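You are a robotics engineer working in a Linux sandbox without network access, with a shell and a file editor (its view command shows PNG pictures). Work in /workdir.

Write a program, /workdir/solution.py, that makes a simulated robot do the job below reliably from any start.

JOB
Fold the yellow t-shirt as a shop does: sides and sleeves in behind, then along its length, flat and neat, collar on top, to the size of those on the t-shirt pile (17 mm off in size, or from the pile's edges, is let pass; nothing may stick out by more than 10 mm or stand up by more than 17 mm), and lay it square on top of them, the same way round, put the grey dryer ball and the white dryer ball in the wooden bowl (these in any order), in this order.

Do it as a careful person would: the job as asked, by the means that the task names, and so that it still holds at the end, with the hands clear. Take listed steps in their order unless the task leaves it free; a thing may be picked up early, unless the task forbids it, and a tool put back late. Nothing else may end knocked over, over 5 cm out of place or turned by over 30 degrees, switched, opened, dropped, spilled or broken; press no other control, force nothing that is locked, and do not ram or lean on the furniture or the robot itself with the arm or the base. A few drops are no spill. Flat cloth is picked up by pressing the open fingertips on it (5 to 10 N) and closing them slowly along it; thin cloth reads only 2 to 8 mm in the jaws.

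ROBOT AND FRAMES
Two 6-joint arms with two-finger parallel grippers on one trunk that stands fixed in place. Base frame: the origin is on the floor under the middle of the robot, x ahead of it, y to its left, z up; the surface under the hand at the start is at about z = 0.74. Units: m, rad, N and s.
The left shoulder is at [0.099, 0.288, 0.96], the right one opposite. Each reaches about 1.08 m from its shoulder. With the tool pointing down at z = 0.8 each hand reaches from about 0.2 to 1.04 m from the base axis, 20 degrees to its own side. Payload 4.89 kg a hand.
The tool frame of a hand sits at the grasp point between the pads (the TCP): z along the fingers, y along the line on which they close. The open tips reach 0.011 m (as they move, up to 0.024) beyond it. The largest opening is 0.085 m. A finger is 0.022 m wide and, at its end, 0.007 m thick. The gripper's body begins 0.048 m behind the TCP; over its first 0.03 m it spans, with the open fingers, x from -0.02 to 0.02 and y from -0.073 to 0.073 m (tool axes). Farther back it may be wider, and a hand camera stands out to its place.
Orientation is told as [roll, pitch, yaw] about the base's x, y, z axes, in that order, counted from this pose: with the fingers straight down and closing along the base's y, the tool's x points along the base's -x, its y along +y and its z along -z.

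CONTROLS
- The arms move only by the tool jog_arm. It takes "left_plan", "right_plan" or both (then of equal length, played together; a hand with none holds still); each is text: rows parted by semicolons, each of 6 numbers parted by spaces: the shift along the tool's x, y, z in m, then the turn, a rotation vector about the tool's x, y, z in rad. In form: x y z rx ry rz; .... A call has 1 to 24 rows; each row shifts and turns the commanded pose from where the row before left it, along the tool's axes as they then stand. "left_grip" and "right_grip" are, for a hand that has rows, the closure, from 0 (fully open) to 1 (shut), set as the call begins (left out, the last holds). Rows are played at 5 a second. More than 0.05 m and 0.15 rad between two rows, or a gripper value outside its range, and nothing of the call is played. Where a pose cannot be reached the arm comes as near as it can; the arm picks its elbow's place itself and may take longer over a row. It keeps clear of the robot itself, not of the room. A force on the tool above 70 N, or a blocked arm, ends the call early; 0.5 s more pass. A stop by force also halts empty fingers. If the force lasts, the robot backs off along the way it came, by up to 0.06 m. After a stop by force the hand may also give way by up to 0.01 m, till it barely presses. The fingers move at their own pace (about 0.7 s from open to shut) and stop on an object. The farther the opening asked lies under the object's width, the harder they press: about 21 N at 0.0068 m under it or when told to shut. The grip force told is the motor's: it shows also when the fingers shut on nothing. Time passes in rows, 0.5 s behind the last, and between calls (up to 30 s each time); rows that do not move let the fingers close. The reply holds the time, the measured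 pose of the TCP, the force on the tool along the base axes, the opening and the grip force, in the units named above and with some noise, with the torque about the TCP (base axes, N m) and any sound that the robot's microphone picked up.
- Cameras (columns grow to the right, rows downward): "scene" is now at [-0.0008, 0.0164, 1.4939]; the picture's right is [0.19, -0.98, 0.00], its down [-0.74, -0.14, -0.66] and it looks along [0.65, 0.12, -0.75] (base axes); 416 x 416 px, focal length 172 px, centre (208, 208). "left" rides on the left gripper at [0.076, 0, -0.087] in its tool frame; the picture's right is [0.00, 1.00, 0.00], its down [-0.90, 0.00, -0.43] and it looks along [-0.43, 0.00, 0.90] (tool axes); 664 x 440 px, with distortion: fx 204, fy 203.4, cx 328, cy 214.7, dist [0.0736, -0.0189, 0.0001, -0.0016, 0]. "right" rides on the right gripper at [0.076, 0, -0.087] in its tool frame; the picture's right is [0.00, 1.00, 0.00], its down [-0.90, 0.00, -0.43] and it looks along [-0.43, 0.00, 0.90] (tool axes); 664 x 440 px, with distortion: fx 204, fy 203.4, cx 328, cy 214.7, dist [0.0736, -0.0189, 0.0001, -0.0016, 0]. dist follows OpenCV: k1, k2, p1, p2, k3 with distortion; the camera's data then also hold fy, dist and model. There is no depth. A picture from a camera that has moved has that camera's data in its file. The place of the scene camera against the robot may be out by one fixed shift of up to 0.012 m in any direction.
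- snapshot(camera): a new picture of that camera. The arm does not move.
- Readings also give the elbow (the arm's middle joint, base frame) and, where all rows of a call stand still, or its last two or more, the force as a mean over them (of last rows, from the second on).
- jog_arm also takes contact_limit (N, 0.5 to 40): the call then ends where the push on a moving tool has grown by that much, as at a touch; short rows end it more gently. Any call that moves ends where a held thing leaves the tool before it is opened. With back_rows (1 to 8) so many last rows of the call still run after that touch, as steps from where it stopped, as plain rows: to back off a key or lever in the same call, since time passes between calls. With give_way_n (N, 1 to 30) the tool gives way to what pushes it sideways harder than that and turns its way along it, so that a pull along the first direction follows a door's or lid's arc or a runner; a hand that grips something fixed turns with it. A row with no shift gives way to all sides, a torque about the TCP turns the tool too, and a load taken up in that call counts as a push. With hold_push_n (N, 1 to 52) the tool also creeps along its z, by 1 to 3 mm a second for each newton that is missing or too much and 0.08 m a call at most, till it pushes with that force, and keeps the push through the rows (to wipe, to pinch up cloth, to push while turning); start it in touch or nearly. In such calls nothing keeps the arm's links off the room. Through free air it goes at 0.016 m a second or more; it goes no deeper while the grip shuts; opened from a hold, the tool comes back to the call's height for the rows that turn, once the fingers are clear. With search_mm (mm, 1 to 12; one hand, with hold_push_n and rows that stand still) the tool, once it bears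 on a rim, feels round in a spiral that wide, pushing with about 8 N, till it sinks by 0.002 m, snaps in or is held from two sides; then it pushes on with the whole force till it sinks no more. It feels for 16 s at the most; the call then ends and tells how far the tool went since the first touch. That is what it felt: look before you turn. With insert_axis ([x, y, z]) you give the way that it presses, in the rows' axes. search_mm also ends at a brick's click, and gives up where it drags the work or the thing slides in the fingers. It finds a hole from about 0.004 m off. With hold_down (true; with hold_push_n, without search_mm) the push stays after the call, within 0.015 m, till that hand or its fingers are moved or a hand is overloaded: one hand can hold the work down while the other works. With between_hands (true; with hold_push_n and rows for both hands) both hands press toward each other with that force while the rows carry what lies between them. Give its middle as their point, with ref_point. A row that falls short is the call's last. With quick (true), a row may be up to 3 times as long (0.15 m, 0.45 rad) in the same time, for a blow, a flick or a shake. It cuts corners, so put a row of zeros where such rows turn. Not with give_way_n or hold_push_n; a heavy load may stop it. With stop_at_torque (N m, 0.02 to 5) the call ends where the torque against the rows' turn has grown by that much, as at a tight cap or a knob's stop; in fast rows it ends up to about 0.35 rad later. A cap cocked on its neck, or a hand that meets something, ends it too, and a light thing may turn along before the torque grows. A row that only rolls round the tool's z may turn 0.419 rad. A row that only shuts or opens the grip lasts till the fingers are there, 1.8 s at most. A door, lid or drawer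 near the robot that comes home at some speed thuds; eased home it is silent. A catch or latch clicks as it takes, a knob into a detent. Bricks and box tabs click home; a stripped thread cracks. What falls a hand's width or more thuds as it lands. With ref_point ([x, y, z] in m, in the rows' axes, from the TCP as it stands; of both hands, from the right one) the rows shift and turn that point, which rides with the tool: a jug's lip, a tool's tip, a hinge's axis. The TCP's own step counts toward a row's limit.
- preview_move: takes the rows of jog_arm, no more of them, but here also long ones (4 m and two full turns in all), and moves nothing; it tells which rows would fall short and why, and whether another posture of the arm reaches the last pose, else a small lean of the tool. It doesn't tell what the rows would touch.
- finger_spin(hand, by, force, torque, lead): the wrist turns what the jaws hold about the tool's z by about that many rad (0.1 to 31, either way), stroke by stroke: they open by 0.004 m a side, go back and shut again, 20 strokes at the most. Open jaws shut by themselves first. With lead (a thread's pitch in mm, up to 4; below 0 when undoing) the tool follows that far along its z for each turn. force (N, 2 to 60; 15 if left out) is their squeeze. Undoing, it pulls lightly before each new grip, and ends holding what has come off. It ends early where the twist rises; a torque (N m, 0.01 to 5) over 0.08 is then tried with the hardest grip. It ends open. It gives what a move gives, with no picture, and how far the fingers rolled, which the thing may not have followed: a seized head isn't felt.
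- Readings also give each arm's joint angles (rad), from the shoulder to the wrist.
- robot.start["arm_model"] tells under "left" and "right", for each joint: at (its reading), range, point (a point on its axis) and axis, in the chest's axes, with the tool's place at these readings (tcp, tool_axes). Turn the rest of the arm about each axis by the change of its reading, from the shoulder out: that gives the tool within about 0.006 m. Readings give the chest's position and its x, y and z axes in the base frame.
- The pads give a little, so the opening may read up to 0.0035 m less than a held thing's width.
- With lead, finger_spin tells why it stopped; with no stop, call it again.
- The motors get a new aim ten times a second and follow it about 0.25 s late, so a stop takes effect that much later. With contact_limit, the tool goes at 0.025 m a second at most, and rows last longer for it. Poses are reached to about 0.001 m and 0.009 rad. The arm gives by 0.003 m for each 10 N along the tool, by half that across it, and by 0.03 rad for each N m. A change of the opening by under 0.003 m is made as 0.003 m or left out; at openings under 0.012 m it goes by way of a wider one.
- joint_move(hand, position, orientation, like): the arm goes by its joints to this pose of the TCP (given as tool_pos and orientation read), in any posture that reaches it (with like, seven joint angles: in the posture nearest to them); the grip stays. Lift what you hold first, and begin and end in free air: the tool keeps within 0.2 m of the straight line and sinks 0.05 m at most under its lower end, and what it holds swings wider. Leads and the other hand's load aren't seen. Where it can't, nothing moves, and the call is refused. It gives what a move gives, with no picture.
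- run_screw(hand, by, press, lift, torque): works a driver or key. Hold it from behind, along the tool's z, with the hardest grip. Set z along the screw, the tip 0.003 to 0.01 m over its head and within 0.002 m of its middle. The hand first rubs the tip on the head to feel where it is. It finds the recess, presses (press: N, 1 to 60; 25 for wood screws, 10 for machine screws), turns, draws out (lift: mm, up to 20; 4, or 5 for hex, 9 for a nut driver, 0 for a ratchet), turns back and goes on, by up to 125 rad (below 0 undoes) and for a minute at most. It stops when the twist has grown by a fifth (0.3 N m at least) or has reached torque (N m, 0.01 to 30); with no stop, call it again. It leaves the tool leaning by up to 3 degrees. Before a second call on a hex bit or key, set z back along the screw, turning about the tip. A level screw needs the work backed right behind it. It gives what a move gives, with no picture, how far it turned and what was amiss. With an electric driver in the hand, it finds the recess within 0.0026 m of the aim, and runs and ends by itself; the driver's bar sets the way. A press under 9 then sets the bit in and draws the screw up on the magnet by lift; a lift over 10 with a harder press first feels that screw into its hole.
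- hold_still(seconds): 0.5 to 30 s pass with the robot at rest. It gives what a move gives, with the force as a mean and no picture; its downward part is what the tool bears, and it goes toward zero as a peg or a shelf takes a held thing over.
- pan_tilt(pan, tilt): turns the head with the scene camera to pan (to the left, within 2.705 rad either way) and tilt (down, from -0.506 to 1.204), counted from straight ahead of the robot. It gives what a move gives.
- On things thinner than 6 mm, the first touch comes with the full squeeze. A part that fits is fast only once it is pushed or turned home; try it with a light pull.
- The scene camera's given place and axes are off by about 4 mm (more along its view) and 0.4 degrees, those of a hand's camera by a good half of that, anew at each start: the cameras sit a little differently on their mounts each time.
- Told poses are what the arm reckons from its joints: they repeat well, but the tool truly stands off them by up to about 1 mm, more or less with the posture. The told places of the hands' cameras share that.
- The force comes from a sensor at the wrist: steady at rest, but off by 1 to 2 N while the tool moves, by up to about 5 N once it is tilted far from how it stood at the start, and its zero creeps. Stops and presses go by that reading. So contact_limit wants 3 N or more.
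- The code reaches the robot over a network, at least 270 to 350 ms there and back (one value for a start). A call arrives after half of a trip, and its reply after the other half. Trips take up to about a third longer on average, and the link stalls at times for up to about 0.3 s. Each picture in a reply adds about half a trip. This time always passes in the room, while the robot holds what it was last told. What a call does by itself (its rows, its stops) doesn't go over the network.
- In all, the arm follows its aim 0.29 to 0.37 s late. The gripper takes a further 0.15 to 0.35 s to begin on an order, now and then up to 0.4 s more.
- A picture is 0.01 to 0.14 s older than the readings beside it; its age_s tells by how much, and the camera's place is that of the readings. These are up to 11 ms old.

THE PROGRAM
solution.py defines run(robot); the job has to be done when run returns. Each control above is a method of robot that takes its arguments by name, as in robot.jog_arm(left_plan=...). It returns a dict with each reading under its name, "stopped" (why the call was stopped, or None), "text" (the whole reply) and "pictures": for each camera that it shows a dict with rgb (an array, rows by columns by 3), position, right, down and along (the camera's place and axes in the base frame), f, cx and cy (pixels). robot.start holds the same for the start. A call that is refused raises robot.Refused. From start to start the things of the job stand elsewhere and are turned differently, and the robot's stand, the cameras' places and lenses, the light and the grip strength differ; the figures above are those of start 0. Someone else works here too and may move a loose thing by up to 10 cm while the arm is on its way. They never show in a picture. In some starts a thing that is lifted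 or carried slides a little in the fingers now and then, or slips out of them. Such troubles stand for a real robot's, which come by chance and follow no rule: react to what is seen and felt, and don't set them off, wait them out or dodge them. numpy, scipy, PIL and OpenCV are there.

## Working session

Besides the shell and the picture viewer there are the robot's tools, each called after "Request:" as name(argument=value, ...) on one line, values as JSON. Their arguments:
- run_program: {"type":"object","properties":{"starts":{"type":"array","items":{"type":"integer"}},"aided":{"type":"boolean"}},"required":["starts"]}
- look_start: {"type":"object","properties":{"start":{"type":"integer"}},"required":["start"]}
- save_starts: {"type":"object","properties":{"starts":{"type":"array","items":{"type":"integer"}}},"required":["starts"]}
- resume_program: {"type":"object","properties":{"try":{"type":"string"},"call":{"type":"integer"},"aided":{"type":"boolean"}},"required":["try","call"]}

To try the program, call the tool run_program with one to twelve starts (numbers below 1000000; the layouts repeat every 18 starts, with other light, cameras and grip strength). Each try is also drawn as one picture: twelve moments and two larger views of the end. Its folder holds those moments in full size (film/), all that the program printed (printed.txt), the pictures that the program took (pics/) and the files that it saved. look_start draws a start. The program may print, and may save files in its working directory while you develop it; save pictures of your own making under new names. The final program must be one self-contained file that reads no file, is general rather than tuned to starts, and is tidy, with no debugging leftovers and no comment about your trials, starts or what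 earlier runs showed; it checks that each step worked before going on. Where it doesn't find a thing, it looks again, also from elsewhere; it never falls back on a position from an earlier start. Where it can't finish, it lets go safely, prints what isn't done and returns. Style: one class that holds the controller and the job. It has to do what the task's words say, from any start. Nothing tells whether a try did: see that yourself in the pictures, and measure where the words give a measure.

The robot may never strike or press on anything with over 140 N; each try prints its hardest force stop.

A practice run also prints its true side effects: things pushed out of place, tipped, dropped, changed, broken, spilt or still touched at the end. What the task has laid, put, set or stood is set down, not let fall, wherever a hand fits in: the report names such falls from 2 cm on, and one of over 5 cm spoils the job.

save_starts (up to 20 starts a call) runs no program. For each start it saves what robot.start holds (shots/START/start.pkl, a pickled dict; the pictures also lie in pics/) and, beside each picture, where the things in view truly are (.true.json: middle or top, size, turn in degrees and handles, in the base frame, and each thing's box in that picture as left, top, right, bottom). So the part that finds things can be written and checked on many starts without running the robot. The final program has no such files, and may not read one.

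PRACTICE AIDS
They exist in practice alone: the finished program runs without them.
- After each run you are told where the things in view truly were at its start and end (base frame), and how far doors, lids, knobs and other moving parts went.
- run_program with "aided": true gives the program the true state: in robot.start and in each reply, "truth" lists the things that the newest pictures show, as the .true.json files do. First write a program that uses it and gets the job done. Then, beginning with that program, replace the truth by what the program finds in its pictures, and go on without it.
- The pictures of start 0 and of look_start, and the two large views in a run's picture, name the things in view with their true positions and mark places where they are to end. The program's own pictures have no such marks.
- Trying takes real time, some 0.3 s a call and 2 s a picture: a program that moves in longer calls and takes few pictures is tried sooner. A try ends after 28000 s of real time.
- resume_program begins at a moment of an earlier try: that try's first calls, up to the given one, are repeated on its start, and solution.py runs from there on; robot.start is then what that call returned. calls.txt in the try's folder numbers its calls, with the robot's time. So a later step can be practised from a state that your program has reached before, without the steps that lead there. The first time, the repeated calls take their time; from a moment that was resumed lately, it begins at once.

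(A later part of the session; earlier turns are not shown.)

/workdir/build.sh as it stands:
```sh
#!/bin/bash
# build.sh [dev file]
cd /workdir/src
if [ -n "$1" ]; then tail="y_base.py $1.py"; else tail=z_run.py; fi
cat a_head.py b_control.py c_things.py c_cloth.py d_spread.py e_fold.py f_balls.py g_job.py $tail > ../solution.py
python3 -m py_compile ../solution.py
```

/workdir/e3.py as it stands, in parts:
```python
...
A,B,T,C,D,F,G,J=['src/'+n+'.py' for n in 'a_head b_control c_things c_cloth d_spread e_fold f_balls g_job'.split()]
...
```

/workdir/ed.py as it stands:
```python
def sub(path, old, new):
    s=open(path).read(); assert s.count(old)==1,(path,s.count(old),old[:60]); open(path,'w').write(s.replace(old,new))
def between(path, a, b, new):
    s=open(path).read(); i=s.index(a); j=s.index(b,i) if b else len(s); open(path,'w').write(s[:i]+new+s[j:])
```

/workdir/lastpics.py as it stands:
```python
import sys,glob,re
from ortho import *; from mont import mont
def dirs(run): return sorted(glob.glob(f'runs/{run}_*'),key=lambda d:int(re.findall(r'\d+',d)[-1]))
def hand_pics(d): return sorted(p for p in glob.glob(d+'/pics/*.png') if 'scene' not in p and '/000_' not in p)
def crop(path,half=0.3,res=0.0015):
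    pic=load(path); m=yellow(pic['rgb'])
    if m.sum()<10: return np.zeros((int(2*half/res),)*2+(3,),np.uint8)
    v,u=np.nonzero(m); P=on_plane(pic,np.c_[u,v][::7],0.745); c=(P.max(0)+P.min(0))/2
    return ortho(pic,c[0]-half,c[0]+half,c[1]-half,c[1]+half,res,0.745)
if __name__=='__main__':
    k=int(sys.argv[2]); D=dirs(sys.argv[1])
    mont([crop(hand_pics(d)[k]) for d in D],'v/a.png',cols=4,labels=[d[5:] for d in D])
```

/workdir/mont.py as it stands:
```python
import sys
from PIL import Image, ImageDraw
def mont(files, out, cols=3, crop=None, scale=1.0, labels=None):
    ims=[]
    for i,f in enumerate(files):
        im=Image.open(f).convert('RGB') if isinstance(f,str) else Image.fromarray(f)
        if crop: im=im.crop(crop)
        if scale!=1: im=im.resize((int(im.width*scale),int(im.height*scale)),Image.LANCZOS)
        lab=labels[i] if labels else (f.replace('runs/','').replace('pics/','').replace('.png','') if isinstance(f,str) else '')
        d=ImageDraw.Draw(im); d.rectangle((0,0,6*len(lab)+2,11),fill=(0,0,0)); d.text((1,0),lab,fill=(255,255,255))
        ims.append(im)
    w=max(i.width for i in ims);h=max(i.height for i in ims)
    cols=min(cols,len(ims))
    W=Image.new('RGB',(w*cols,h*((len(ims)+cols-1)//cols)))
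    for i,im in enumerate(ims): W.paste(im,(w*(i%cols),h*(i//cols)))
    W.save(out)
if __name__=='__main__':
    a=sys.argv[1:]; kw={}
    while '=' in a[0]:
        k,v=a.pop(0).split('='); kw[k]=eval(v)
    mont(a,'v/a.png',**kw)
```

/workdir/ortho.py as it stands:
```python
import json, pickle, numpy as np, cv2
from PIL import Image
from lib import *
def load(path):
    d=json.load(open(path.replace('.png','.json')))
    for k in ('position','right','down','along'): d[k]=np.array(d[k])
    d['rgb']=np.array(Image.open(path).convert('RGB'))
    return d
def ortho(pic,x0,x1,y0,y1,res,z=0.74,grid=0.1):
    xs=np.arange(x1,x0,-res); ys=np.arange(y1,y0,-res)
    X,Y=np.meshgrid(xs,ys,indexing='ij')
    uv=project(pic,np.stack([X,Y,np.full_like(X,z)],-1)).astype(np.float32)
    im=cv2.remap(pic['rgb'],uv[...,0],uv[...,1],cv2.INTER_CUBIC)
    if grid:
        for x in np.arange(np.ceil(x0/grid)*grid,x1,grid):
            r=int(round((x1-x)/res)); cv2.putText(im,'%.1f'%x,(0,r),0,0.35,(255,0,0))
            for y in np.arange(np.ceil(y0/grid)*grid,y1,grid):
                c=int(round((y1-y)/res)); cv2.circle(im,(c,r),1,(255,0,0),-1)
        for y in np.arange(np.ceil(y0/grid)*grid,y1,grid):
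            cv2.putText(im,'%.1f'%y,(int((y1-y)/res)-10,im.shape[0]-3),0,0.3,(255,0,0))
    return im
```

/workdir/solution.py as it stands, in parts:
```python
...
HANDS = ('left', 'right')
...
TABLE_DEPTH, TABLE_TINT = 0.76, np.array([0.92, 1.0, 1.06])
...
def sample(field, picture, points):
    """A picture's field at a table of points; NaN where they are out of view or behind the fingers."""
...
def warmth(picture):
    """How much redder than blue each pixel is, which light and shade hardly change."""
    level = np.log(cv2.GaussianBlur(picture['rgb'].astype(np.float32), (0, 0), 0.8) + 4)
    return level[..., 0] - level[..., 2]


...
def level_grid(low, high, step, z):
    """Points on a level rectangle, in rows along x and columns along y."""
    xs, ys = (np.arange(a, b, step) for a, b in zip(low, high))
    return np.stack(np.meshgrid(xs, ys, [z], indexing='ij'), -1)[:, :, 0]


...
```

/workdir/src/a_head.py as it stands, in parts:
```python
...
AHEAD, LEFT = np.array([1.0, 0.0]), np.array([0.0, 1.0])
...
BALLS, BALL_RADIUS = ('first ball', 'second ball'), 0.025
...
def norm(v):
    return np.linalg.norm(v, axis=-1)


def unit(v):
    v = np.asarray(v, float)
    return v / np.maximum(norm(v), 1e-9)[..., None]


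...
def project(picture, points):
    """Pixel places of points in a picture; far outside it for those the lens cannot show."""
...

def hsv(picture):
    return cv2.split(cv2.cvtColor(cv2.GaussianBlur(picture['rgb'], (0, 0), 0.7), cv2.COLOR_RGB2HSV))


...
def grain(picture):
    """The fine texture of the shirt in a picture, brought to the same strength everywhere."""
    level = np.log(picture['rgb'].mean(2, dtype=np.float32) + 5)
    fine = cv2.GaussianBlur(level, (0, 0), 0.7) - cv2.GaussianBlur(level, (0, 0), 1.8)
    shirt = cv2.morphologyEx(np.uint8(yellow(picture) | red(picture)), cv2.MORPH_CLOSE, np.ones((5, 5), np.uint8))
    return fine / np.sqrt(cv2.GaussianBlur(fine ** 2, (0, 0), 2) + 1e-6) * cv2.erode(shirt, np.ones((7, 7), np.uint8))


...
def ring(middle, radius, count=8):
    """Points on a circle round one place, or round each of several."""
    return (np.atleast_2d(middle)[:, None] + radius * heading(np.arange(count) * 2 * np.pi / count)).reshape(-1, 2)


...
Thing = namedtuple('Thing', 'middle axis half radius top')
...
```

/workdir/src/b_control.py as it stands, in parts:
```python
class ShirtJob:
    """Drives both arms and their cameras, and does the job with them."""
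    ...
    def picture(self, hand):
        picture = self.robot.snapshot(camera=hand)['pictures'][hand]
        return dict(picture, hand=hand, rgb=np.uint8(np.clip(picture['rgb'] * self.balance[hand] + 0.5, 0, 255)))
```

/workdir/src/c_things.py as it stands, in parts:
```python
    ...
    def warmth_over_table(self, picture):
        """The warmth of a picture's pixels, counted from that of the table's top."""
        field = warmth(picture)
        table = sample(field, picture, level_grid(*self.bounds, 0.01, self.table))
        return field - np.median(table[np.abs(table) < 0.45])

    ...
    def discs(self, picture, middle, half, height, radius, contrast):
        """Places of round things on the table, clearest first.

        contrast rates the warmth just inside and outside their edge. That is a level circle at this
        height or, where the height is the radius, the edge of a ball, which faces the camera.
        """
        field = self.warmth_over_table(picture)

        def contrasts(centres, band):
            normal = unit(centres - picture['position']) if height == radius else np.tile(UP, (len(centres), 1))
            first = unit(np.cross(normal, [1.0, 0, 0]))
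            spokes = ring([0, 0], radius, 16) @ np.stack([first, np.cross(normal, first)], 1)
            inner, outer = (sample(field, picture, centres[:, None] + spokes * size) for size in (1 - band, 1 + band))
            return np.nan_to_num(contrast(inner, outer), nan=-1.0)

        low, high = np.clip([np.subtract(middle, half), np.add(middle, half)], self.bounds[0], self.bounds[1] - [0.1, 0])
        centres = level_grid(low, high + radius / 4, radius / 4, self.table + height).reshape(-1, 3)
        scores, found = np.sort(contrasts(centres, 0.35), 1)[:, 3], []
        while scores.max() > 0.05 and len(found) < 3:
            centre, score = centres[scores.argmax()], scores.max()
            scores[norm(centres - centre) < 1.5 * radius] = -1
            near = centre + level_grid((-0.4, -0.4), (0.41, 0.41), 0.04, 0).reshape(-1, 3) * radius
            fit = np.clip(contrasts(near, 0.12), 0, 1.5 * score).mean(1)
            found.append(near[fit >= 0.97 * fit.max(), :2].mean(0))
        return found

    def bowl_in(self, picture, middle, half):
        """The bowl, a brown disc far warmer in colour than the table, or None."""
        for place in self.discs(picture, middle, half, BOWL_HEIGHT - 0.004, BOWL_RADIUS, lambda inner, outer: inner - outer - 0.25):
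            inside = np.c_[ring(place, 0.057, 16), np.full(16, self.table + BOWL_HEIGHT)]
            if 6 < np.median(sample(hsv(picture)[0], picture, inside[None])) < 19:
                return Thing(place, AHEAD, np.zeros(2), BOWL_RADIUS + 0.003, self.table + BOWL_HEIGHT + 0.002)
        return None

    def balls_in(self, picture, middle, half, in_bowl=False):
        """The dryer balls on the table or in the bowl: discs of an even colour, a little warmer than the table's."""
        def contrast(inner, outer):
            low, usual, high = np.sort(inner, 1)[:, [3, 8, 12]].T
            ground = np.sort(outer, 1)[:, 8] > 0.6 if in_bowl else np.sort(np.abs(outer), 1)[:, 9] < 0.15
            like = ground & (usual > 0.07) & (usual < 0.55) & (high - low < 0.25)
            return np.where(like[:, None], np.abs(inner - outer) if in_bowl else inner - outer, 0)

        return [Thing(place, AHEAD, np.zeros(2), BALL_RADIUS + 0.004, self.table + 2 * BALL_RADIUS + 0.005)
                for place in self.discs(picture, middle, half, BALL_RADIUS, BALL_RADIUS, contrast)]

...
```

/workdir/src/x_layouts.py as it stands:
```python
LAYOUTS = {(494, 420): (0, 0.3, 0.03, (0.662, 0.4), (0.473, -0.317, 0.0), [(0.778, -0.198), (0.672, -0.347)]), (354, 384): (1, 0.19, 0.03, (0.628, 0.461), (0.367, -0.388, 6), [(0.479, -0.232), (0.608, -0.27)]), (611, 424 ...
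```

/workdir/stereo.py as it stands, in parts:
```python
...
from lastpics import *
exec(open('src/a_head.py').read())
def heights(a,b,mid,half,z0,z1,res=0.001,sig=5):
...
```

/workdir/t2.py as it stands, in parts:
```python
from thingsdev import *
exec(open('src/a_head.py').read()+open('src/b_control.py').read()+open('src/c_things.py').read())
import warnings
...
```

View /workdir/v/a.png

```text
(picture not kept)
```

```bash
cd /workdir; export OMP_NUM_THREADS=1 OPENBLAS_NUM_THREADS=1; cat > balldata.py <<'E'
import pickle,re,glob,sys,json,os
exec(open('solution.py').read()); exec(open('src/x_layouts.py').read())
from ortho import load
from lastpics import hand_pics
LAY={v[0]:v[1:] for k,v in LAYOUTS.items()}
def fix(pic): return {**pic,**{a:np.array(pic[a],float) for a in ('position','right','down','along')}}
def bounds(n):
    f,yc=LAY[n%18][:2]; return np.array([[f,yc-0.75],[f+0.76,yc+0.75]])
def bal(pic,n):
    g=level_grid(*bounds(n),0.01,0.74); w=sample(warmth(pic),pic,g); m=np.abs(w-np.nanmedian(w[np.abs(w+0.2)<0.35]))<0.11
    col=np.nanmedian([sample(f,pic,g)[m] for f in cv2.split(pic['rgb'])],1); return TABLE_TINT*col[1]/col
items=[]
for d in sorted(glob.glob('shots/*')):
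    n=int(d[6:])
    for h in HANDS:
        p=f'{d}/pics/000_{h}.png'; T=json.load(open(p[:-4]+'.true.json'))['things']; pic=fix(load(p))
        f,yc,bowl,pile,balls=LAY[n%18]
        items.append(dict(path=p,n=n,bal=bal(pic,n),balls=[np.r_[b,0.765] for b in balls],bowl=np.array(bowl),kind='start',things=T))
for f in sorted(glob.glob('runs/0[12]*/log.txt')):
    d=f[:-8]; T=open(f).read(); n=int(re.findall(r'\d+',d)[-1])
    if 'dryer ball' not in T: continue
    H=hand_pics(d); B={}; pos={}; bowl=np.array(LAY[n%18][2])
    for name,b in zip(('a','b'),LAY[n%18][4]): pass
    for m in re.finditer(r'PIC#(\d+) (\w+)\n((?:      .*\n)*)',T):
        k=int(m[1]); h=m[2]
        if k>=len(H): break
        if h not in B: B[h]=bal(fix(load(H[k])),n)
        now={a:np.array(eval(x)) for a,x in re.findall(r'(\w+) dryer ball (\[.*\])',m[3])}
        b=re.findall(r'wooden bowl (\[.*\])',m[3])
        if b: bowl=np.array(eval(b[0]))[:2]
        if now: items.append(dict(path=H[k],n=n,bal=B[h],balls=list(now.values()),bowl=bowl,kind='run'))
pickle.dump(items,open('v/balls.pkl','wb')); print(len(items),sum(i['kind']=='run' for i in items))
E
time python3 balldata.py
```

```text
2637 2441
real	0m6.494s
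user	0m5.382s
sys	0m0.520s
```

```bash
cd /workdir; export OMP_NUM_THREADS=1 OPENBLAS_NUM_THREADS=1; cat > balleval.py <<'E'
import pickle,sys,collections
exec(open('balldata.py').read().split('items=[]')[0])
from mont import mont
class R: start=pickle.load(open('shots/17/start.pkl','rb'))
c=ShirtJob(R)
items=pickle.load(open('v/balls.pkl','rb'))
def get(it):
    pic=fix(load(it['path'])); pic['rgb']=np.uint8(np.clip(pic['rgb']*it['bal']+0.5,0,255)); c.bounds=bounds(it['n']); return pic
def visible(pic,b):
    if b[2]>0.768: return False
    P=b+0.04*np.vstack([np.eye(3)[:2],-np.eye(3)[:2]]); uv=project(pic,P)
    return ((uv[:,0]>60)&(uv[:,0]<604)&(uv[:,1]>3)&(uv[:,1]<pic['cy']+0.16*pic['f'])).all() and norm(b-pic['position'])<0.72
def one(i):
    it=items[i]; pic=get(it); vis=[b for b in it['balls'] if visible(pic,b) and norm(b[:2]-it['bowl'])>0.08]
    if not vis: return []
    found=c.balls_in(pic,np.mean(vis,0)[:2],0.45); out=[]
    for b in vis:
        e=min([norm(f.middle-b[:2]) for f in found]+[1]); out.append((i,'hit' if e<0.02 else 'miss',e,b,norm(b-pic['position'])))
    known=it['balls']+[np.r_[b,0.765] for b in LAY[it['n']%18][4]]
    for f in found:
        if min(norm(f.middle-b[:2]) for b in known)>0.03: out.append((i,'false',0,np.r_[f.middle,0.765],0))
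    return out
def pick():
    per=collections.defaultdict(list)
    for i,it in enumerate(items):
        pic=fix(json.load(open(it['path'][:-4]+'.json'))) if 0 else None
        per[it['n'],it['kind']].append(i)
    return [i for (n,k),v in per.items() for i in (v if len(v)<=16 or n==109 else [v[j] for j in np.linspace(0,len(v)-1,16).astype(int)])]
if __name__=='__main__':
    from multiprocessing import Pool
    res=[r for rs in Pool(2).map(one,pick(),8) for r in rs]
    print(collections.Counter(r[1] for r in res))
    for lo,hi in ((0,0.3),(0.3,1)):
        e=np.array([r[2] for r in res if r[1]=='hit' and lo<r[4]<hi]); print(lo,hi,len(e),np.percentile(e,[50,90,99,100]).round(4))
    ims=[];Ls=[]
    for r in [r for r in res if r[1]=='miss'][:48]+[r for r in res if r[1]=='false'][:36]:
        pic=get(items[r[0]]); u,v=project(pic,r[3]).astype(int); im=cv2.copyMakeBorder(pic['rgb'],50,50,50,50,0)[v:v+100,u:u+100]
        if im.shape[:2]==(100,100): ims.append(cv2.resize(im,None,fx=1.5,fy=1.5)); Ls.append('%s %d #%d'%(r[1],items[r[0]]['n'],r[0]))
    if ims: mont(ims,'v/a.png',cols=12,labels=Ls)
E
time python3 balleval.py
```

```text
Counter({'hit': 409, 'miss': 8, 'false': 4})
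0 0.3 58 [0.0023 0.004  0.0053 0.0054]
0.3 1 351 [0.0036 0.0063 0.0097 0.0113]
real	0m13.261s
user	0m19.249s
sys	0m4.951s
```

View /workdir/v/a.png

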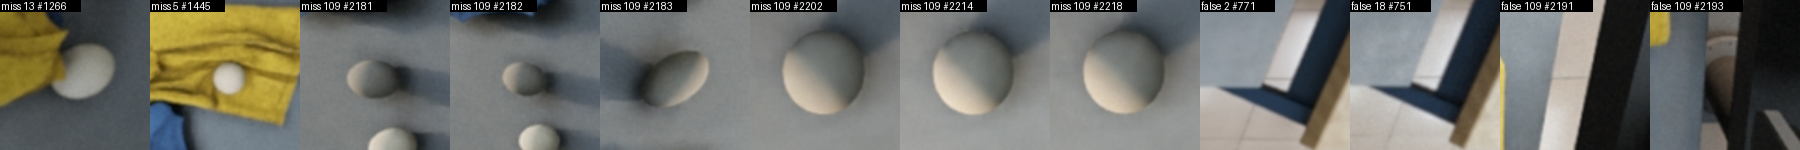

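```bash
cd /workdir; export OMP_NUM_THREADS=1 OPENBLAS_NUM_THREADS=1; python3 - <<'E'
from ed import *
f='src/c_things.py'
sub(f,'''        contrast rates the warmth just inside and outside their edge. That is a level circle at this
        height or, where the height is the radius, the edge of a ball, which faces the camera.
        """
        field = self.warmth_over_table(picture)
''','''        contrast rates the warmth just inside and outside their edge, and the step in brightness there. The edge is
        a level circle at this height or, where the height is the radius, that of a ball, which faces the camera.
        """
        fields = self.warmth_over_table(picture), brightness(picture)
''')
sub(f,'''            inner, outer = (sample(field, picture, centres[:, None] + spokes * size) for size in (1 - band, 1 + band))
            return np.nan_to_num(contrast(inner, outer), nan=-1.0)
''','''            inner, outer, light_in, light_out = (sample(field, picture, centres[:, None] + spokes * size)
                                                 for field in fields for size in (1 - band, 1 + band))
            return np.nan_to_num(contrast(inner, outer, np.abs(light_in - light_out)), nan=-1.0)
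''')
sub(f,"lambda inner, outer: inner - outer - 0.25","lambda inner, outer, _: inner - outer - 0.25")
between(f,'''        """The dryer balls on the table or in the bowl''','''        return [Thing(place, AHEAD, np.zeros(2), BALL_RADIUS''','''        """The dryer balls on the table or in the bowl: discs of an even colour, on the whole a little warmer than the table's."""
        def contrast(inner, outer, step):
            low, usual, high = np.sort(inner, 1)[:, [3, 8, 12]].T
            even = (usual > -0.03) & (usual < 0.55) & (high - low < 0.28)
            if in_bowl:
                return (even & (np.sort(outer, 1)[:, 8] > 0.6))[:, None] * np.abs(inner - outer)
            on_table = (np.sort(np.abs(outer), 1)[:, 9] < 0.15) & (np.sort(outer, 1)[:, 2] > -0.45)
            return (even & on_table & ((inner - outer).mean(1) > 0.05))[:, None] * (inner - outer + 0.2 * np.minimum(step, 0.4) - 0.01)

''')
f='src/a_head.py'
sub(f,'''def hsv(picture):''','''def brightness(picture):
    return np.log(picture['rgb'].mean(2, dtype=np.float32) + 5)


def hsv(picture):''')
sub(f,"    level = np.log(picture['rgb'].mean(2, dtype=np.float32) + 5)\n    fine","    level = brightness(picture)\n    fine")
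E
./build.sh y_exp; sed -i 's/len(v)<=16/len(v)<=40/; s/len(v)-1,16/len(v)-1,40/' balleval.py; time python3 balleval.py
```

```text
Counter({'hit': 819, 'false': 35, 'miss': 4})
0 0.3 148 [0.0023 0.0038 0.0053 0.0055]
0.3 1 671 [0.0036 0.0064 0.0093 0.015 ]
real	0m37.365s
user	0m54.287s
sys	0m16.732s
```

View /workdir/v/a.png

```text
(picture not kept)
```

```bash
cd /workdir; for s in 139 125; do echo == $s; grep -v '^      ' runs/026_start$s/log.txt | grep -B9 -A5 'short by' | cut -c1-330; done; echo; grep -v '^      ' runs/026_start133/log.txt | grep -B5 -A9 'limit at 70' | cut -c1-260
```

```text
== 139
SEEN
fit 0.43 hem 0.64 neck 0.00 sleeves [0.21 0.  ] area 0.070 print 0 along 96
plan (['left', 'right'], np.float64(16.98))
tips 16.983546925354876
[3088] t 286.0 n12 o0.040  |l [0.607, -0.087, 0.76, -0.445, 0.0, 0.0] F0.2 w0.04 |r [0.903, 0.015, 0.76, 1.053, -0.099, -0.174] F0.3 w0.0404
[3135] t 287.7 n4 o0.040  |l [0.607, -0.087, 0.74, -0.445, 0.0, 0.0] F9.0 w0.0408 |r [0.903, 0.015, 0.74, 1.053, -0.099, -0.174] F2.5 w0.0404
[3184] t 289.3 n3 o0.040  |l [0.607, -0.087, 0.741, -0.445, 0.0, 0.0] F7.0 w0.0408 |r [0.903, 0.015, 0.739, 1.053, -0.099, -0.174] F4.4 w0.0404
[3256] t 291.7 n4 o0.000  |l [0.607, -0.087, 0.741, -0.445, 0.0, 0.0] F8.6 w0.0044 |r [0.903, 0.015, 0.739, 1.053, -0.099, -0.174] F6.5 w0.0044
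[3379] t 296.7 n20 o0.000  |l [0.32, -0.297, 1.175, 0.795, -0.275, 0.476] F-0.3 w0.0024 |r [0.32, 0.027, 1.175, 2.293, 0.868, -0.575] F0.6 w0.0044
[3444] t 300.1 n19 o0.000  |l [0.64, -0.296, 0.884, 0.794, -0.132, 0.737] F0.1 w0.0024 |r [0.663, 0.027, 0.862, 2.297, 0.698, -0.292] F0.9 w0.0044 left hand out of reach, approached as far as the arm can: row 12 (row 12: the arm would meet the other arm; short by 0.033 m and 0.017 rad)
[3510] t 302.0 n5 o0.000  |l [0.64, -0.296, 0.77, 0.794, -0.132, 0.737] F1.0 w0.0024 |r [0.663, 0.027, 0.77, 2.297, 0.698, -0.292] F0.9 w0.0044
[3552] t 303.6 n3 o0.040  |l [0.64, -0.296, 0.77, 0.794, -0.132, 0.737] F-0.9 w0.0404 |r [0.663, 0.027, 0.77, 2.297, 0.698, -0.292] F0.0 w0.0404
[3606] t 305.6 n5 o0.040  |l [0.64, -0.296, 0.88, 0.794, -0.132, 0.737] F-0.1 w0.0404 |r [0.663, 0.027, 0.88, 2.297, 0.698, -0.292] F1.0 w0.0404
[3614] t 310.1 n13 o0.085  |l [0.605, -0.075, 1.171, 1.571, -0.217, 0.125] F-0.7 w0.0852 |r [0.6, -0.575, 0.99, 0.0, 0.0, 0.0] F0.1 w0.0852
  PIC#22 left
== 125
[1281] t 84.6 n4 o0.000  |l [0.612, 0.183, 0.739, 1.509, 0.0, 0.0] F8.4 w0.0023 |r [0.596, -0.095, 0.74, 1.509, 0.0, 0.0] F8.7 w0.0031
[1330] t 89.3 n14 o0.000  |l [0.581, 0.197, 1.099, 1.567, 0.086, 0.0] F-0.2 w0.0023 |r [0.581, -0.097, 1.099, 1.567, 0.086, 0.0] F-0.3 w0.0027
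[1370] t 93.2 n14 o0.000  |l [0.977, 0.197, 0.744, 1.567, -0.15, 0.0] F1.6 w0.0023 |r [0.977, -0.097, 0.744, 1.567, -0.206, -0.35] F0.1 w0.0027
[1392] t 96.9 n9 o0.024  |l [1.022, 0.197, 0.844, 1.567, -0.45, 0.0] F-0.6 w0.0246 |r [1.022, -0.097, 0.844, 1.567, -0.466, -0.5] F0.5 w0.0242
[1395] t 99.4 n6 o0.085  |l [0.6, 0.547, 0.99, 0.0, 0.0, 0.0] F-0.1 w0.0846 |r [0.666, 0.047, 1.181, 3.142, -0.25, 0.0] F0.2 w0.0846
  PIC#8 right
SEEN
fit 1.40 hem 1.00 neck 1.00 sleeves [0.86 1.  ] area 0.145 print 0 along -179
plan (['left', 'right'], np.float64(2.27))
[1400] t 102.7 n13 o0.030  |l [0.906, 0.26, 0.862, 0.015, -0.44, 0.071] F-0.1 w0.03 |r [0.675, 0.229, 0.868, 0.369, -0.471, -0.007] F0.6 w0.0296 left hand out of reach, approached as far as the arm can: row 8 (row 8: the arm would meet the other arm; short by 0.051 m and 0.052 rad)
[1403] t 106.1 n12 o0.085  |l [0.6, 0.533, 0.99, 0.0, 0.0, 0.0] F0.0 w0.085 |r [0.674, 0.033, 1.176, 2.749, -0.25, 0.0] F0.0 w0.085
  PIC#9 right
SEEN
plan (['left', 'right'], np.float64(1.52))
[1412] t 111.1 n17 o0.038  |l [0.984, 0.183, 0.76, 0.02, -0.4, -0.008] F-0.2 w0.0378 |r [0.678, 0.239, 0.76, 0.02, -0.4, -0.008] F0.3 w0.0382

  PIC#29 right
box [0.2117 0.185 ] widths [0.179  0.1909] stray 0.0034
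[2684] t 318.7 n6 o0.085  |l [0.45, 0.189, 0.99, 0.0, 0.0, 0.0] F0.6 w0.0853 |r [0.383, -0.311, 0.84, -1.447, -0.031, 0.248] F1.1 w0.0853
[2686] t 320.5 n4 o0.085  |r [0.383, -0.311, 0.741, -1.447, -0.031, 0.248] F0.2 w0.0853
[2753] t 324.1 n13 o0.085  |r [0.389, -0.505, 0.741, -1.39, -0.045, 0.246] F3.4 w0.0855
[2778] t 325.6 n12 o0.085 stopped in row 4 (right hand): the force on the tool passed its limit at 70 N (the reading |r [0.389, -0.523, 0.74, -1.382, -0.045, 0.235] F3.1 w0.0853
[2782] t 327.0 n2 o0.085  |r [0.382, -0.494, 0.742, -1.382, -0.045, 0.235] F-0.3 w0.0853
[2785] t 328.8 n4 o0.085  |r [0.38, -0.485, 0.869, -1.382, -0.045, 0.235] F-0.3 w0.0853
[2788] t 331.5 n3 o0.085  |l [0.45, 0.15, 0.99, 0.0, 0.0, 0.0] F0.6 w0.0853 |r [0.411, -0.677, 0.994, -1.571, -0.0, -0.12] F0.6 w0.0853
  PIC#30 right
box [0.2137 0.1853] widths [0.1789 0.1917] stray 0.0036
[2794] t 334.7 n4 o0.085  |l [0.45, 0.15, 0.99, 0.0, 0.0, 0.0] F0.8 w0.0853 |r [0.394, -0.491, 0.84, -1.334, -0.059, 0.243] F0.2 w0.0853
[2797] t 336.5 n4 o0.085  |r [0.394, -0.491, 0.741, -1.334, -0.059, 0.243] F1.3 w0.0853
[2875] t 340.1 n13 o0.085  |r [0.395, -0.684, 0.741, -1.337, -0.058, 0.243] F0.0 w0.0853
[2882] t 341.6 n2 o0.085  |r [0.388, -0.655, 0.743, -1.337, -0.058, 0.243] F-0.4 w0.0853
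```

```bash
cd /workdir; export OMP_NUM_THREADS=1 OPENBLAS_NUM_THREADS=1; cat > ballsep.py <<'E'
exec(open('balleval.py').read().split("if __name__")[0])
def feats(r):
    pic=get(items[r[0]]); p=r[3]
    if r[1]=='hit': p=np.r_[min((f.middle for f in c.balls_in(pic,p[:2],0.05)),key=lambda m:norm(m-p[:2]),default=p[:2]),0.765]
    n=unit(p-pic['position']); f=unit(np.cross(n,[1.,0,0])); sp=ring([0,0],0.025,16)@np.stack([f,np.cross(n,f)])
    w,l=c.warmth_over_table(pic),brightness(pic); S=lambda F,s:sample(F,pic,(p+sp*s)[None])[0]
    fine=np.nan_to_num(S(w,0.88)-S(w,1.12)+0.2*np.minimum(np.abs(S(l,0.88)-S(l,1.12)),0.4)-0.01,nan=-1); co=np.nan_to_num(S(w,0.65)-S(w,1.35)+0.2*np.minimum(np.abs(S(l,0.65)-S(l,1.35)),0.4)-0.01,nan=-1)
    b=c.bounds
    return r[1]=='hit',np.sort(fine)[1],np.sort(fine)[3],np.sort(fine)[5],np.sort(fine)[8],np.sort(co)[3],min(p[0]-b[0,0],p[1]-b[0,1],b[1,1]-p[1]),items[r[0]]['n'],r[0],r[4]
def both(i): return [feats(r) for r in one(i) if r[1]!='miss']
from multiprocessing import Pool
F=np.array([r for rs in Pool(2).map(both,pick(),8) for r in rs],float); np.set_printoptions(suppress=True,precision=3,linewidth=150)
T=F[F[:,0]>0]; print(np.percentile(T[:,1:7],[0,0.5,2,10,50],axis=0)); print(T[np.argsort(T[:,2])[:14]]); N=F[F[:,0]==0]; print(N[np.argsort(-N[:,2])[:22]])
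E
time python3 ballsep.py
```

```text
[[-0.011  0.017  0.024  0.03   0.01   0.181]
 [-0.003  0.047  0.08   0.099  0.028  0.211]
 [ 0.032  0.075  0.096  0.116  0.114  0.219]
 [ 0.104  0.114  0.124  0.135  0.18   0.308]
 [ 0.17   0.184  0.196  0.214  0.241  0.368]]
[[   1.      -0.003    0.017    0.024    0.03     0.062    0.372  109.    2181.       0.562]
 [   1.       0.012    0.035    0.059    0.12     0.135    0.359  109.    2182.       0.637]
 [   1.       0.01     0.036    0.071    0.124    0.084    0.355  109.    2209.       0.585]
 [   1.       0.029    0.04     0.1      0.125    0.062    0.355  109.    2217.       0.583]
 [   1.       0.015    0.047    0.096    0.126    0.075    0.355  109.    2205.       0.584]
 [   1.       0.023    0.048    0.089    0.128    0.072    0.355  109.    2198.       0.583]
 [   1.      -0.007    0.05     0.088    0.191    0.016    0.36   109.    2206.       0.203]
 [   1.       0.019    0.053    0.103    0.126    0.055    0.355  109.    2213.       0.584]
 [   1.      -0.011    0.055    0.112    0.199    0.01     0.36   109.    2218.       0.204]
 [   1.       0.025    0.055    0.08     0.096    0.175    0.353  109.    2198.       0.603]
 [   1.      -0.009    0.056    0.102    0.177    0.017    0.36   109.    2214.       0.204]
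 [   1.      -0.003    0.059    0.091    0.192    0.022    0.36   109.    2210.       0.204]
 [   1.       0.029    0.06     0.079    0.119    0.056    0.357  109.    2182.       0.616]
 [   1.       0.025    0.067    0.167    0.224    0.189    0.36   109.    2193.       0.44 ]]
[[   0.       0.022    0.06     0.064    0.117    0.068   -0.003  143.    2634.       0.   ]
 [   0.      -0.01     0.049    0.055    0.082   -0.066    0.005  113.    2272.       0.   ]
 [   0.      -0.003    0.042    0.124    0.219    0.183   -0.01   109.    2193.       0.   ]
 [   0.      -0.008    0.035    0.047    0.114    0.064   -0.008    1.    1170.       0.   ]
 [   0.      -0.01     0.033    0.054    0.083    0.048    0.007  113.    2270.       0.   ]
 [   0.       0.006    0.018    0.021    0.031    0.068    0.25     6.    1469.       0.   ]
 [   0.       0.001    0.016    0.022    0.028    0.049    0.323    3.    1364.       0.   ]
 [   0.      -0.009    0.016    0.029    0.082   -0.002   -0.003    1.    1718.       0.   ]
 [   0.       0.003    0.011    0.046    0.089    0.041    0.001   17.     497.       0.   ]
 [   0.      -0.004    0.01     0.014    0.049    0.045    0.066  113.    2254.       0.   ]
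 [   0.       0.001    0.006    0.051    0.082    0.02    -0.005  125.    2496.       0.   ]
 [   0.      -0.006    0.005    0.04     0.072    0.034    0.066    5.    1443.       0.   ]
 [   0.      -0.015    0.005    0.009    0.032    0.011   -0.002  114.    2312.       0.   ]
 [   0.      -0.002    0.005    0.015    0.025    0.066    0.006  109.    2191.       0.   ]
 [   0.      -0.02     0.004    0.024    0.057    0.07     0.006  113.    2256.       0.   ]
 [   0.      -0.008    0.004    0.006    0.028    0.069    0.006  109.    2190.       0.   ]
 [   0.      -0.004    0.003    0.036    0.076    0.02    -0.003  143.    2629.       0.   ]
 [   0.      -0.009    0.003    0.016    0.052    0.03    -0.003   33.    1103.       0.   ]
 [   0.      -0.02     0.001    0.005    0.032    0.028    0.323    3.    1364.       0.   ]
 [   0.      -0.014    0.001    0.013    0.036    0.069   -0.       1.     428.       0.   ]
 [   0.      -0.014    0.001    0.006    0.02    -0.002   -0.001  109.    2194.       0.   ]
 [   0.      -0.002    0.       0.01     0.016    0.026    0.274  120.    2426.       0.   ]]
real	0m49.776s
user	1m18.201s
sys	0m19.550s
```

```bash
cd /workdir; export OMP_NUM_THREADS=1 OPENBLAS_NUM_THREADS=1; grep -v '^      ' runs/026_start139/log.txt | grep -B22 -A1 'CHECK 0.0852' | cut -c1-230; python3 seen2.py 026 '[139,133,115,109]' '[0,1,2,3,4]' 0.0016 5 0.29
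```

```text
[1572] t 120.8 n3 o0.030  |l [0.889, 0.09, 0.739, -0.014, -0.1, 0.001] F3.4 w0.03 |r [0.585, 0.172, 0.74, -0.014, 0.0, 0.0] F6.0 w0.03
[1671] t 127.4 n4 o0.000  |l [0.889, 0.09, 0.739, -0.014, -0.1, 0.001] F4.8 w0.0032 |r [0.585, 0.172, 0.739, -0.014, 0.0, 0.0] F6.6 w0.0032
[1719] t 130.8 n12 o0.000  |l [0.888, -0.005, 0.747, -0.014, -0.1, 0.001] F0.6 w0.0028 |r [0.582, -0.078, 0.752, -0.014, 0.0, 0.0] F0.2 w0.0028
[1745] t 134.0 n9 o0.024  |l [0.887, -0.05, 0.847, -0.014, -0.204, 0.061] F-1.5 w0.024 |r [0.581, -0.123, 0.852, -0.014, 0.0, 0.0] F0.3 w0.024
[1748] t 136.2 n6 o0.085  |l [0.692, -0.073, 1.072, 1.571, 0.0, 0.12] F-0.4 w0.0852 |r [0.6, -0.573, 0.99, 0.0, 0.0, 0.0] F0.3 w0.0852
  PIC#11 left
SEEN
first moved [0.0121 0.0157]
CHECK 0.0036 / 0.0150 ok
plan (['right', 'left'], np.float64(0.48))
[1753] t 139.7 n9 o0.030  |l [0.576, -0.277, 0.76, -0.023, -0.2, 0.005] F-0.2 w0.0296 |r [0.887, -0.192, 0.76, -0.023, -0.1, 0.002] F0.3 w0.0304
[1762] t 141.4 n4 o0.030  |l [0.576, -0.277, 0.74, -0.023, -0.2, 0.005] F2.3 w0.0296 |r [0.887, -0.192, 0.74, -0.023, -0.1, 0.002] F3.4 w0.0304
[1775] t 143.0 n3 o0.030  |l [0.576, -0.277, 0.739, -0.023, -0.2, 0.005] F3.8 w0.0296 |r [0.887, -0.192, 0.739, -0.023, -0.1, 0.002] F5.2 w0.0304
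[1825] t 149.6 n4 o0.000  |l [0.576, -0.277, 0.739, -0.023, -0.2, 0.005] F6.0 w0.0012 |r [0.887, -0.192, 0.739, -0.023, -0.1, 0.002] F7.7 w0.0032
[1866] t 153.4 n14 o0.000  |l [0.582, -0.001, 0.752, -0.023, -0.2, 0.005] F0.1 w0.0008 |r [0.889, -0.101, 0.747, -0.023, -0.1, 0.002] F3.1 w0.0032
[1908] t 156.5 n9 o0.024  |l [0.583, 0.044, 0.852, -0.023, -0.2, 0.005] F-0.4 w0.0236 |r [0.89, -0.056, 0.847, -0.023, -0.1, 0.002] F-0.1 w0.024
[1921] t 159.1 n7 o0.085  |l [0.701, -0.101, 0.952, -1.571, -0.0, -0.12] F-0.9 w0.0852 |r [0.6, -0.601, 0.99, 0.0, 0.0, 0.0] F0.7 w0.0852
  PIC#12 left
[1927] t 161.3 n3 o0.085  |l [0.672, -0.12, 1.069, -1.571, -0.104, -0.06] F-0.7 w0.0852 |r [0.6, -0.62, 0.99, 0.0, 0.0, 0.0] F0.5 w0.0852
  PIC#13 left
SEEN
box [0.4398 0.2612] widths [0.2856 0.2369] stray 0.0518
CHECK 0.0852 / 0.0150 the sides are not folded in neatly
[1933] t 164.1 n6 o0.085  |l [0.631, -0.071, 1.219, -3.142, -0.25, 0.0] F-1.6 w0.0852 |r [0.6, -0.571, 0.99, 0.0, 0.0, 0.0] F0.1 w0.0852
```

View /workdir/v/a.png

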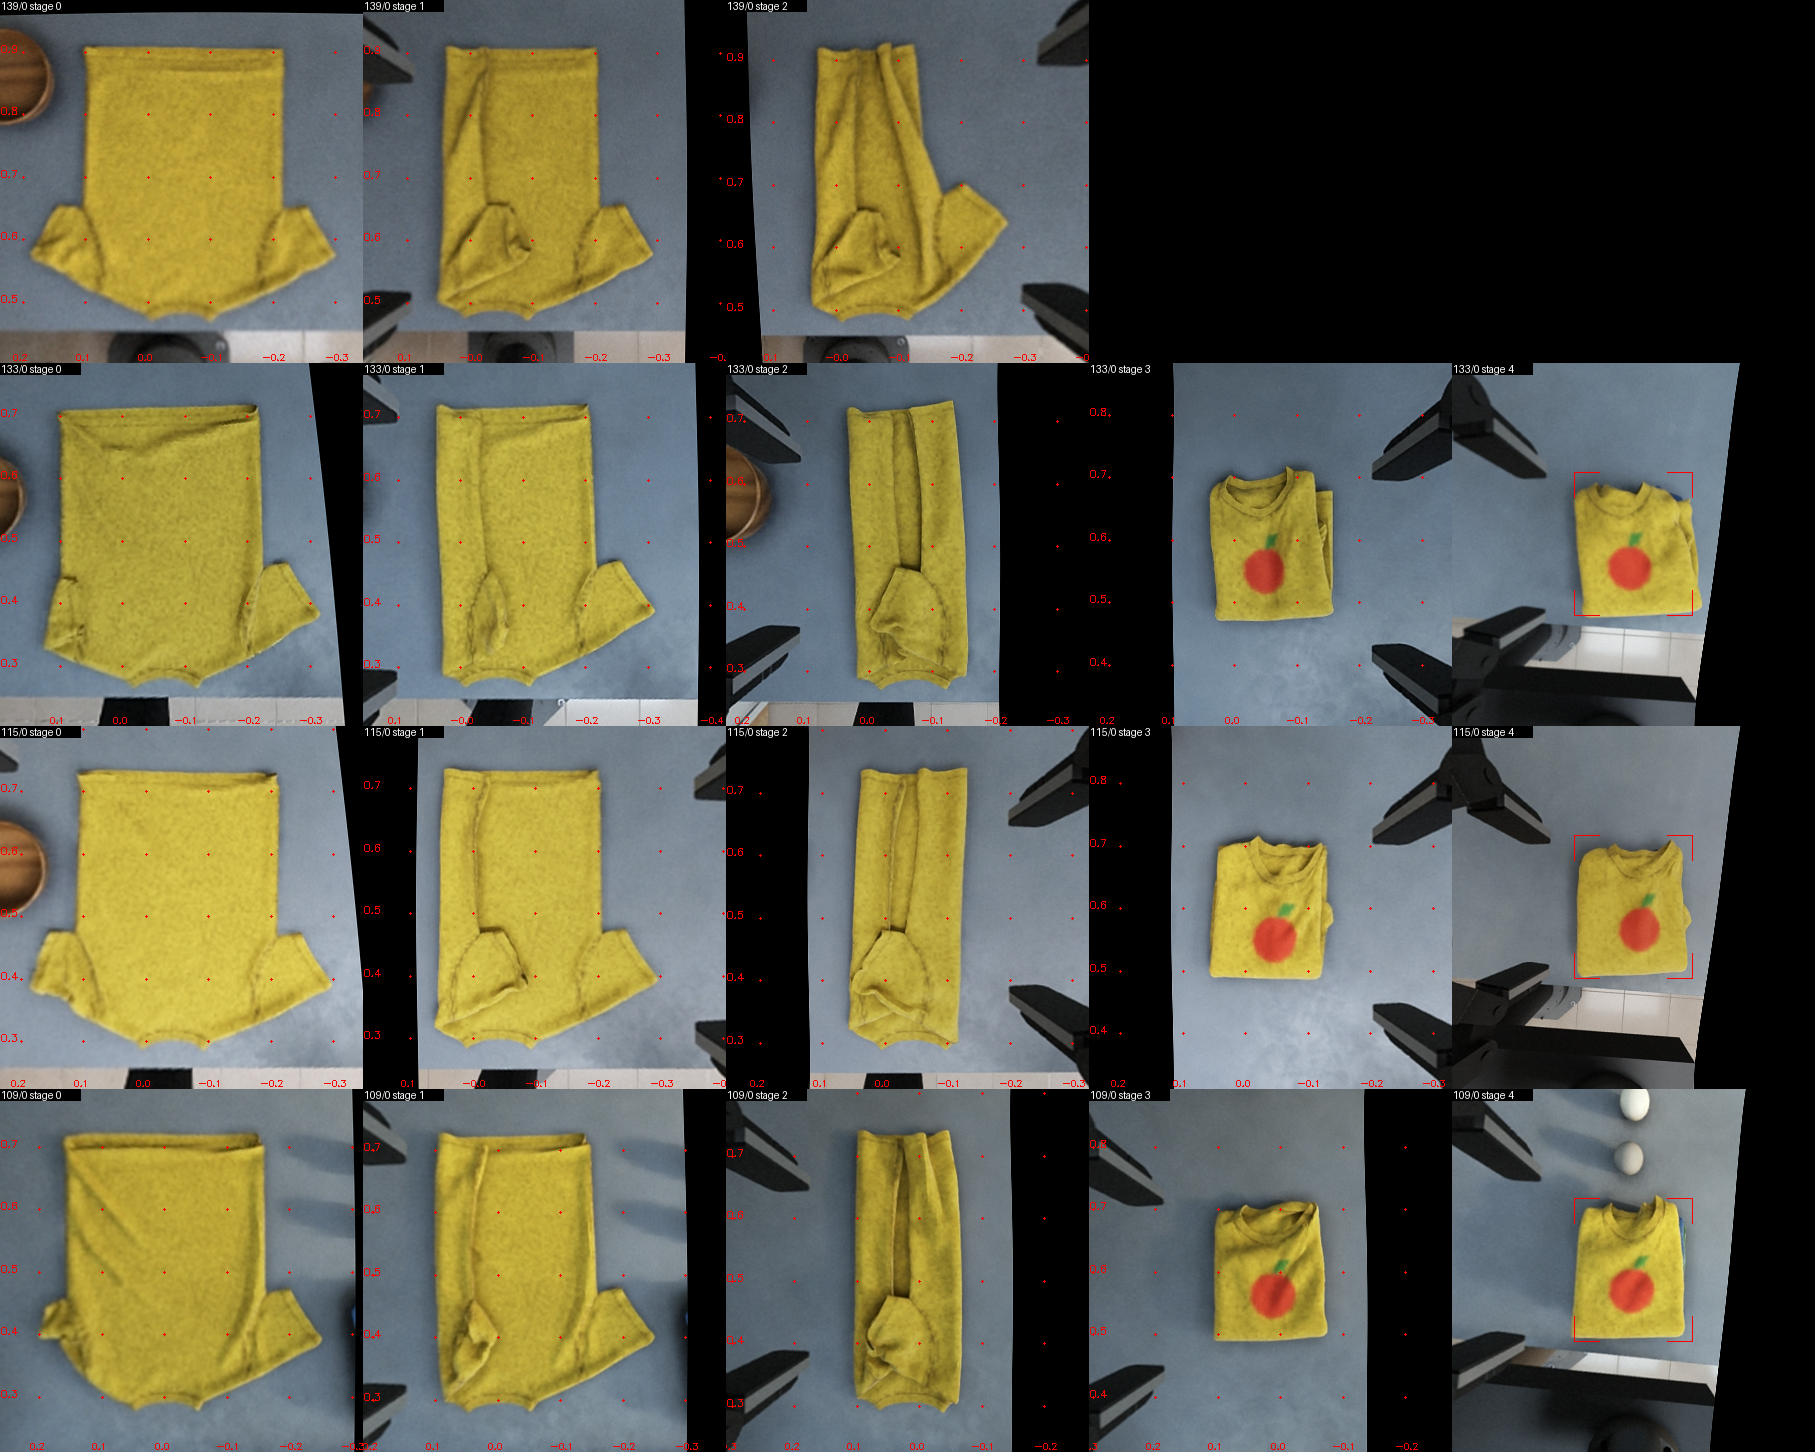

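```bash
cd /workdir; export OMP_NUM_THREADS=1 OPENBLAS_NUM_THREADS=1; python3 - <<'E'
from ed import *
f='src/c_things.py'
between(f,"        low, high = np.clip([np.subtract(middle, half), np.add(middle, half)], self.bounds[0]","    def bowl_in(",'''        low, high = np.clip([np.subtract(middle, half), np.add(middle, half)], self.bounds[0] + 0.04, self.bounds[1] - [0.1, 0.04])
        centres = level_grid(low, high + radius / 4, radius / 4, self.table + height).reshape(-1, 3)
        scores, found = np.sort(contrasts(centres, 0.35), 1)[:, 4], []
        while scores.max() > 0.05 and len(found) < 3:
            centre, score = centres[scores.argmax()], scores.max()
            scores[norm(centres - centre) < 1.5 * radius] = -1
            near = centre + level_grid((-0.4, -0.4), (0.41, 0.41), 0.04, 0).reshape(-1, 3) * radius
            sharp = contrasts(near, 0.12)
            fit = np.clip(sharp, 0, 1.5 * score).mean(1)
            if np.sort(sharp[fit.argmax()])[5] > 0.055:
                found.append(near[fit >= 0.97 * fit.max(), :2].mean(0))
        return found

''')
E
./build.sh y_exp; python3 balleval.py; cp v/a.png v/b.png
cat > bowleval.py <<'E'
exec(open('balleval.py').read().split("if __name__")[0])
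def ev(i):
    it=items[i]; pic=get(it); b=np.r_[it['bowl'],0.78]; uv=project(pic,b+0.1*np.vstack([np.eye(3)[:2],-np.eye(3)[:2]]))
    if not (((uv[:,0]>60)&(uv[:,0]<604)&(uv[:,1]>3)&(uv[:,1]<pic['cy']+0.16*pic['f'])).all() and norm(b-pic['position'])<0.7): return None
    if it['n']%18 in (7,13) and it['kind']=='run' and norm(b-pic['position'])>0.35: return None
    f=c.bowl_in(pic,b[:2],0.3); e=norm(f.middle-b[:2]) if f else 1; ins=[x for x in it['balls'] if norm(x[:2]-b[:2])<0.06 and x[2]<0.79]
    k=len(c.balls_in(pic,b[:2],0.05,True)) if pic['position'][2]<1.06 and norm(pic['position'][:2]-b[:2])<0.15 else -1
    return i,it['n'],e,len(ins),k
from multiprocessing import Pool
R=np.array([r for r in Pool(2).map(ev,range(len(items)),8) if r]); np.set_printoptions(suppress=True,precision=3)
print(len(R),np.percentile(R[:,2],[50,90,98])); print(R[R[:,2]>0.015]); I=R[R[:,4]>=0]; print(len(I),I[I[:,3]!=I[:,4]])
E
python3 bowleval.py
cat runs/02[3-6]*/log.txt | grep -E 'o0.000' | grep -oE 'w0.00[0-9]+' | sort | uniq -c | head -14
```

```text
Counter({'hit': 816, 'miss': 7})
0 0.3 148 [0.0023 0.0039 0.0054 0.0054]
0.3 1 668 [0.0036 0.0064 0.0093 0.0132]
352 [0.003 0.006 0.009]
[]
126 []
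      3 w0.0003
      1 w0.0008
      1 w0.0009
      1 w0.0011
      1 w0.0012
      2 w0.0013
      2 w0.0014
      9 w0.0015
      4 w0.0016
      4 w0.0017
     20 w0.0019
     46 w0.002
     20 w0.0022
     26 w0.0023
```

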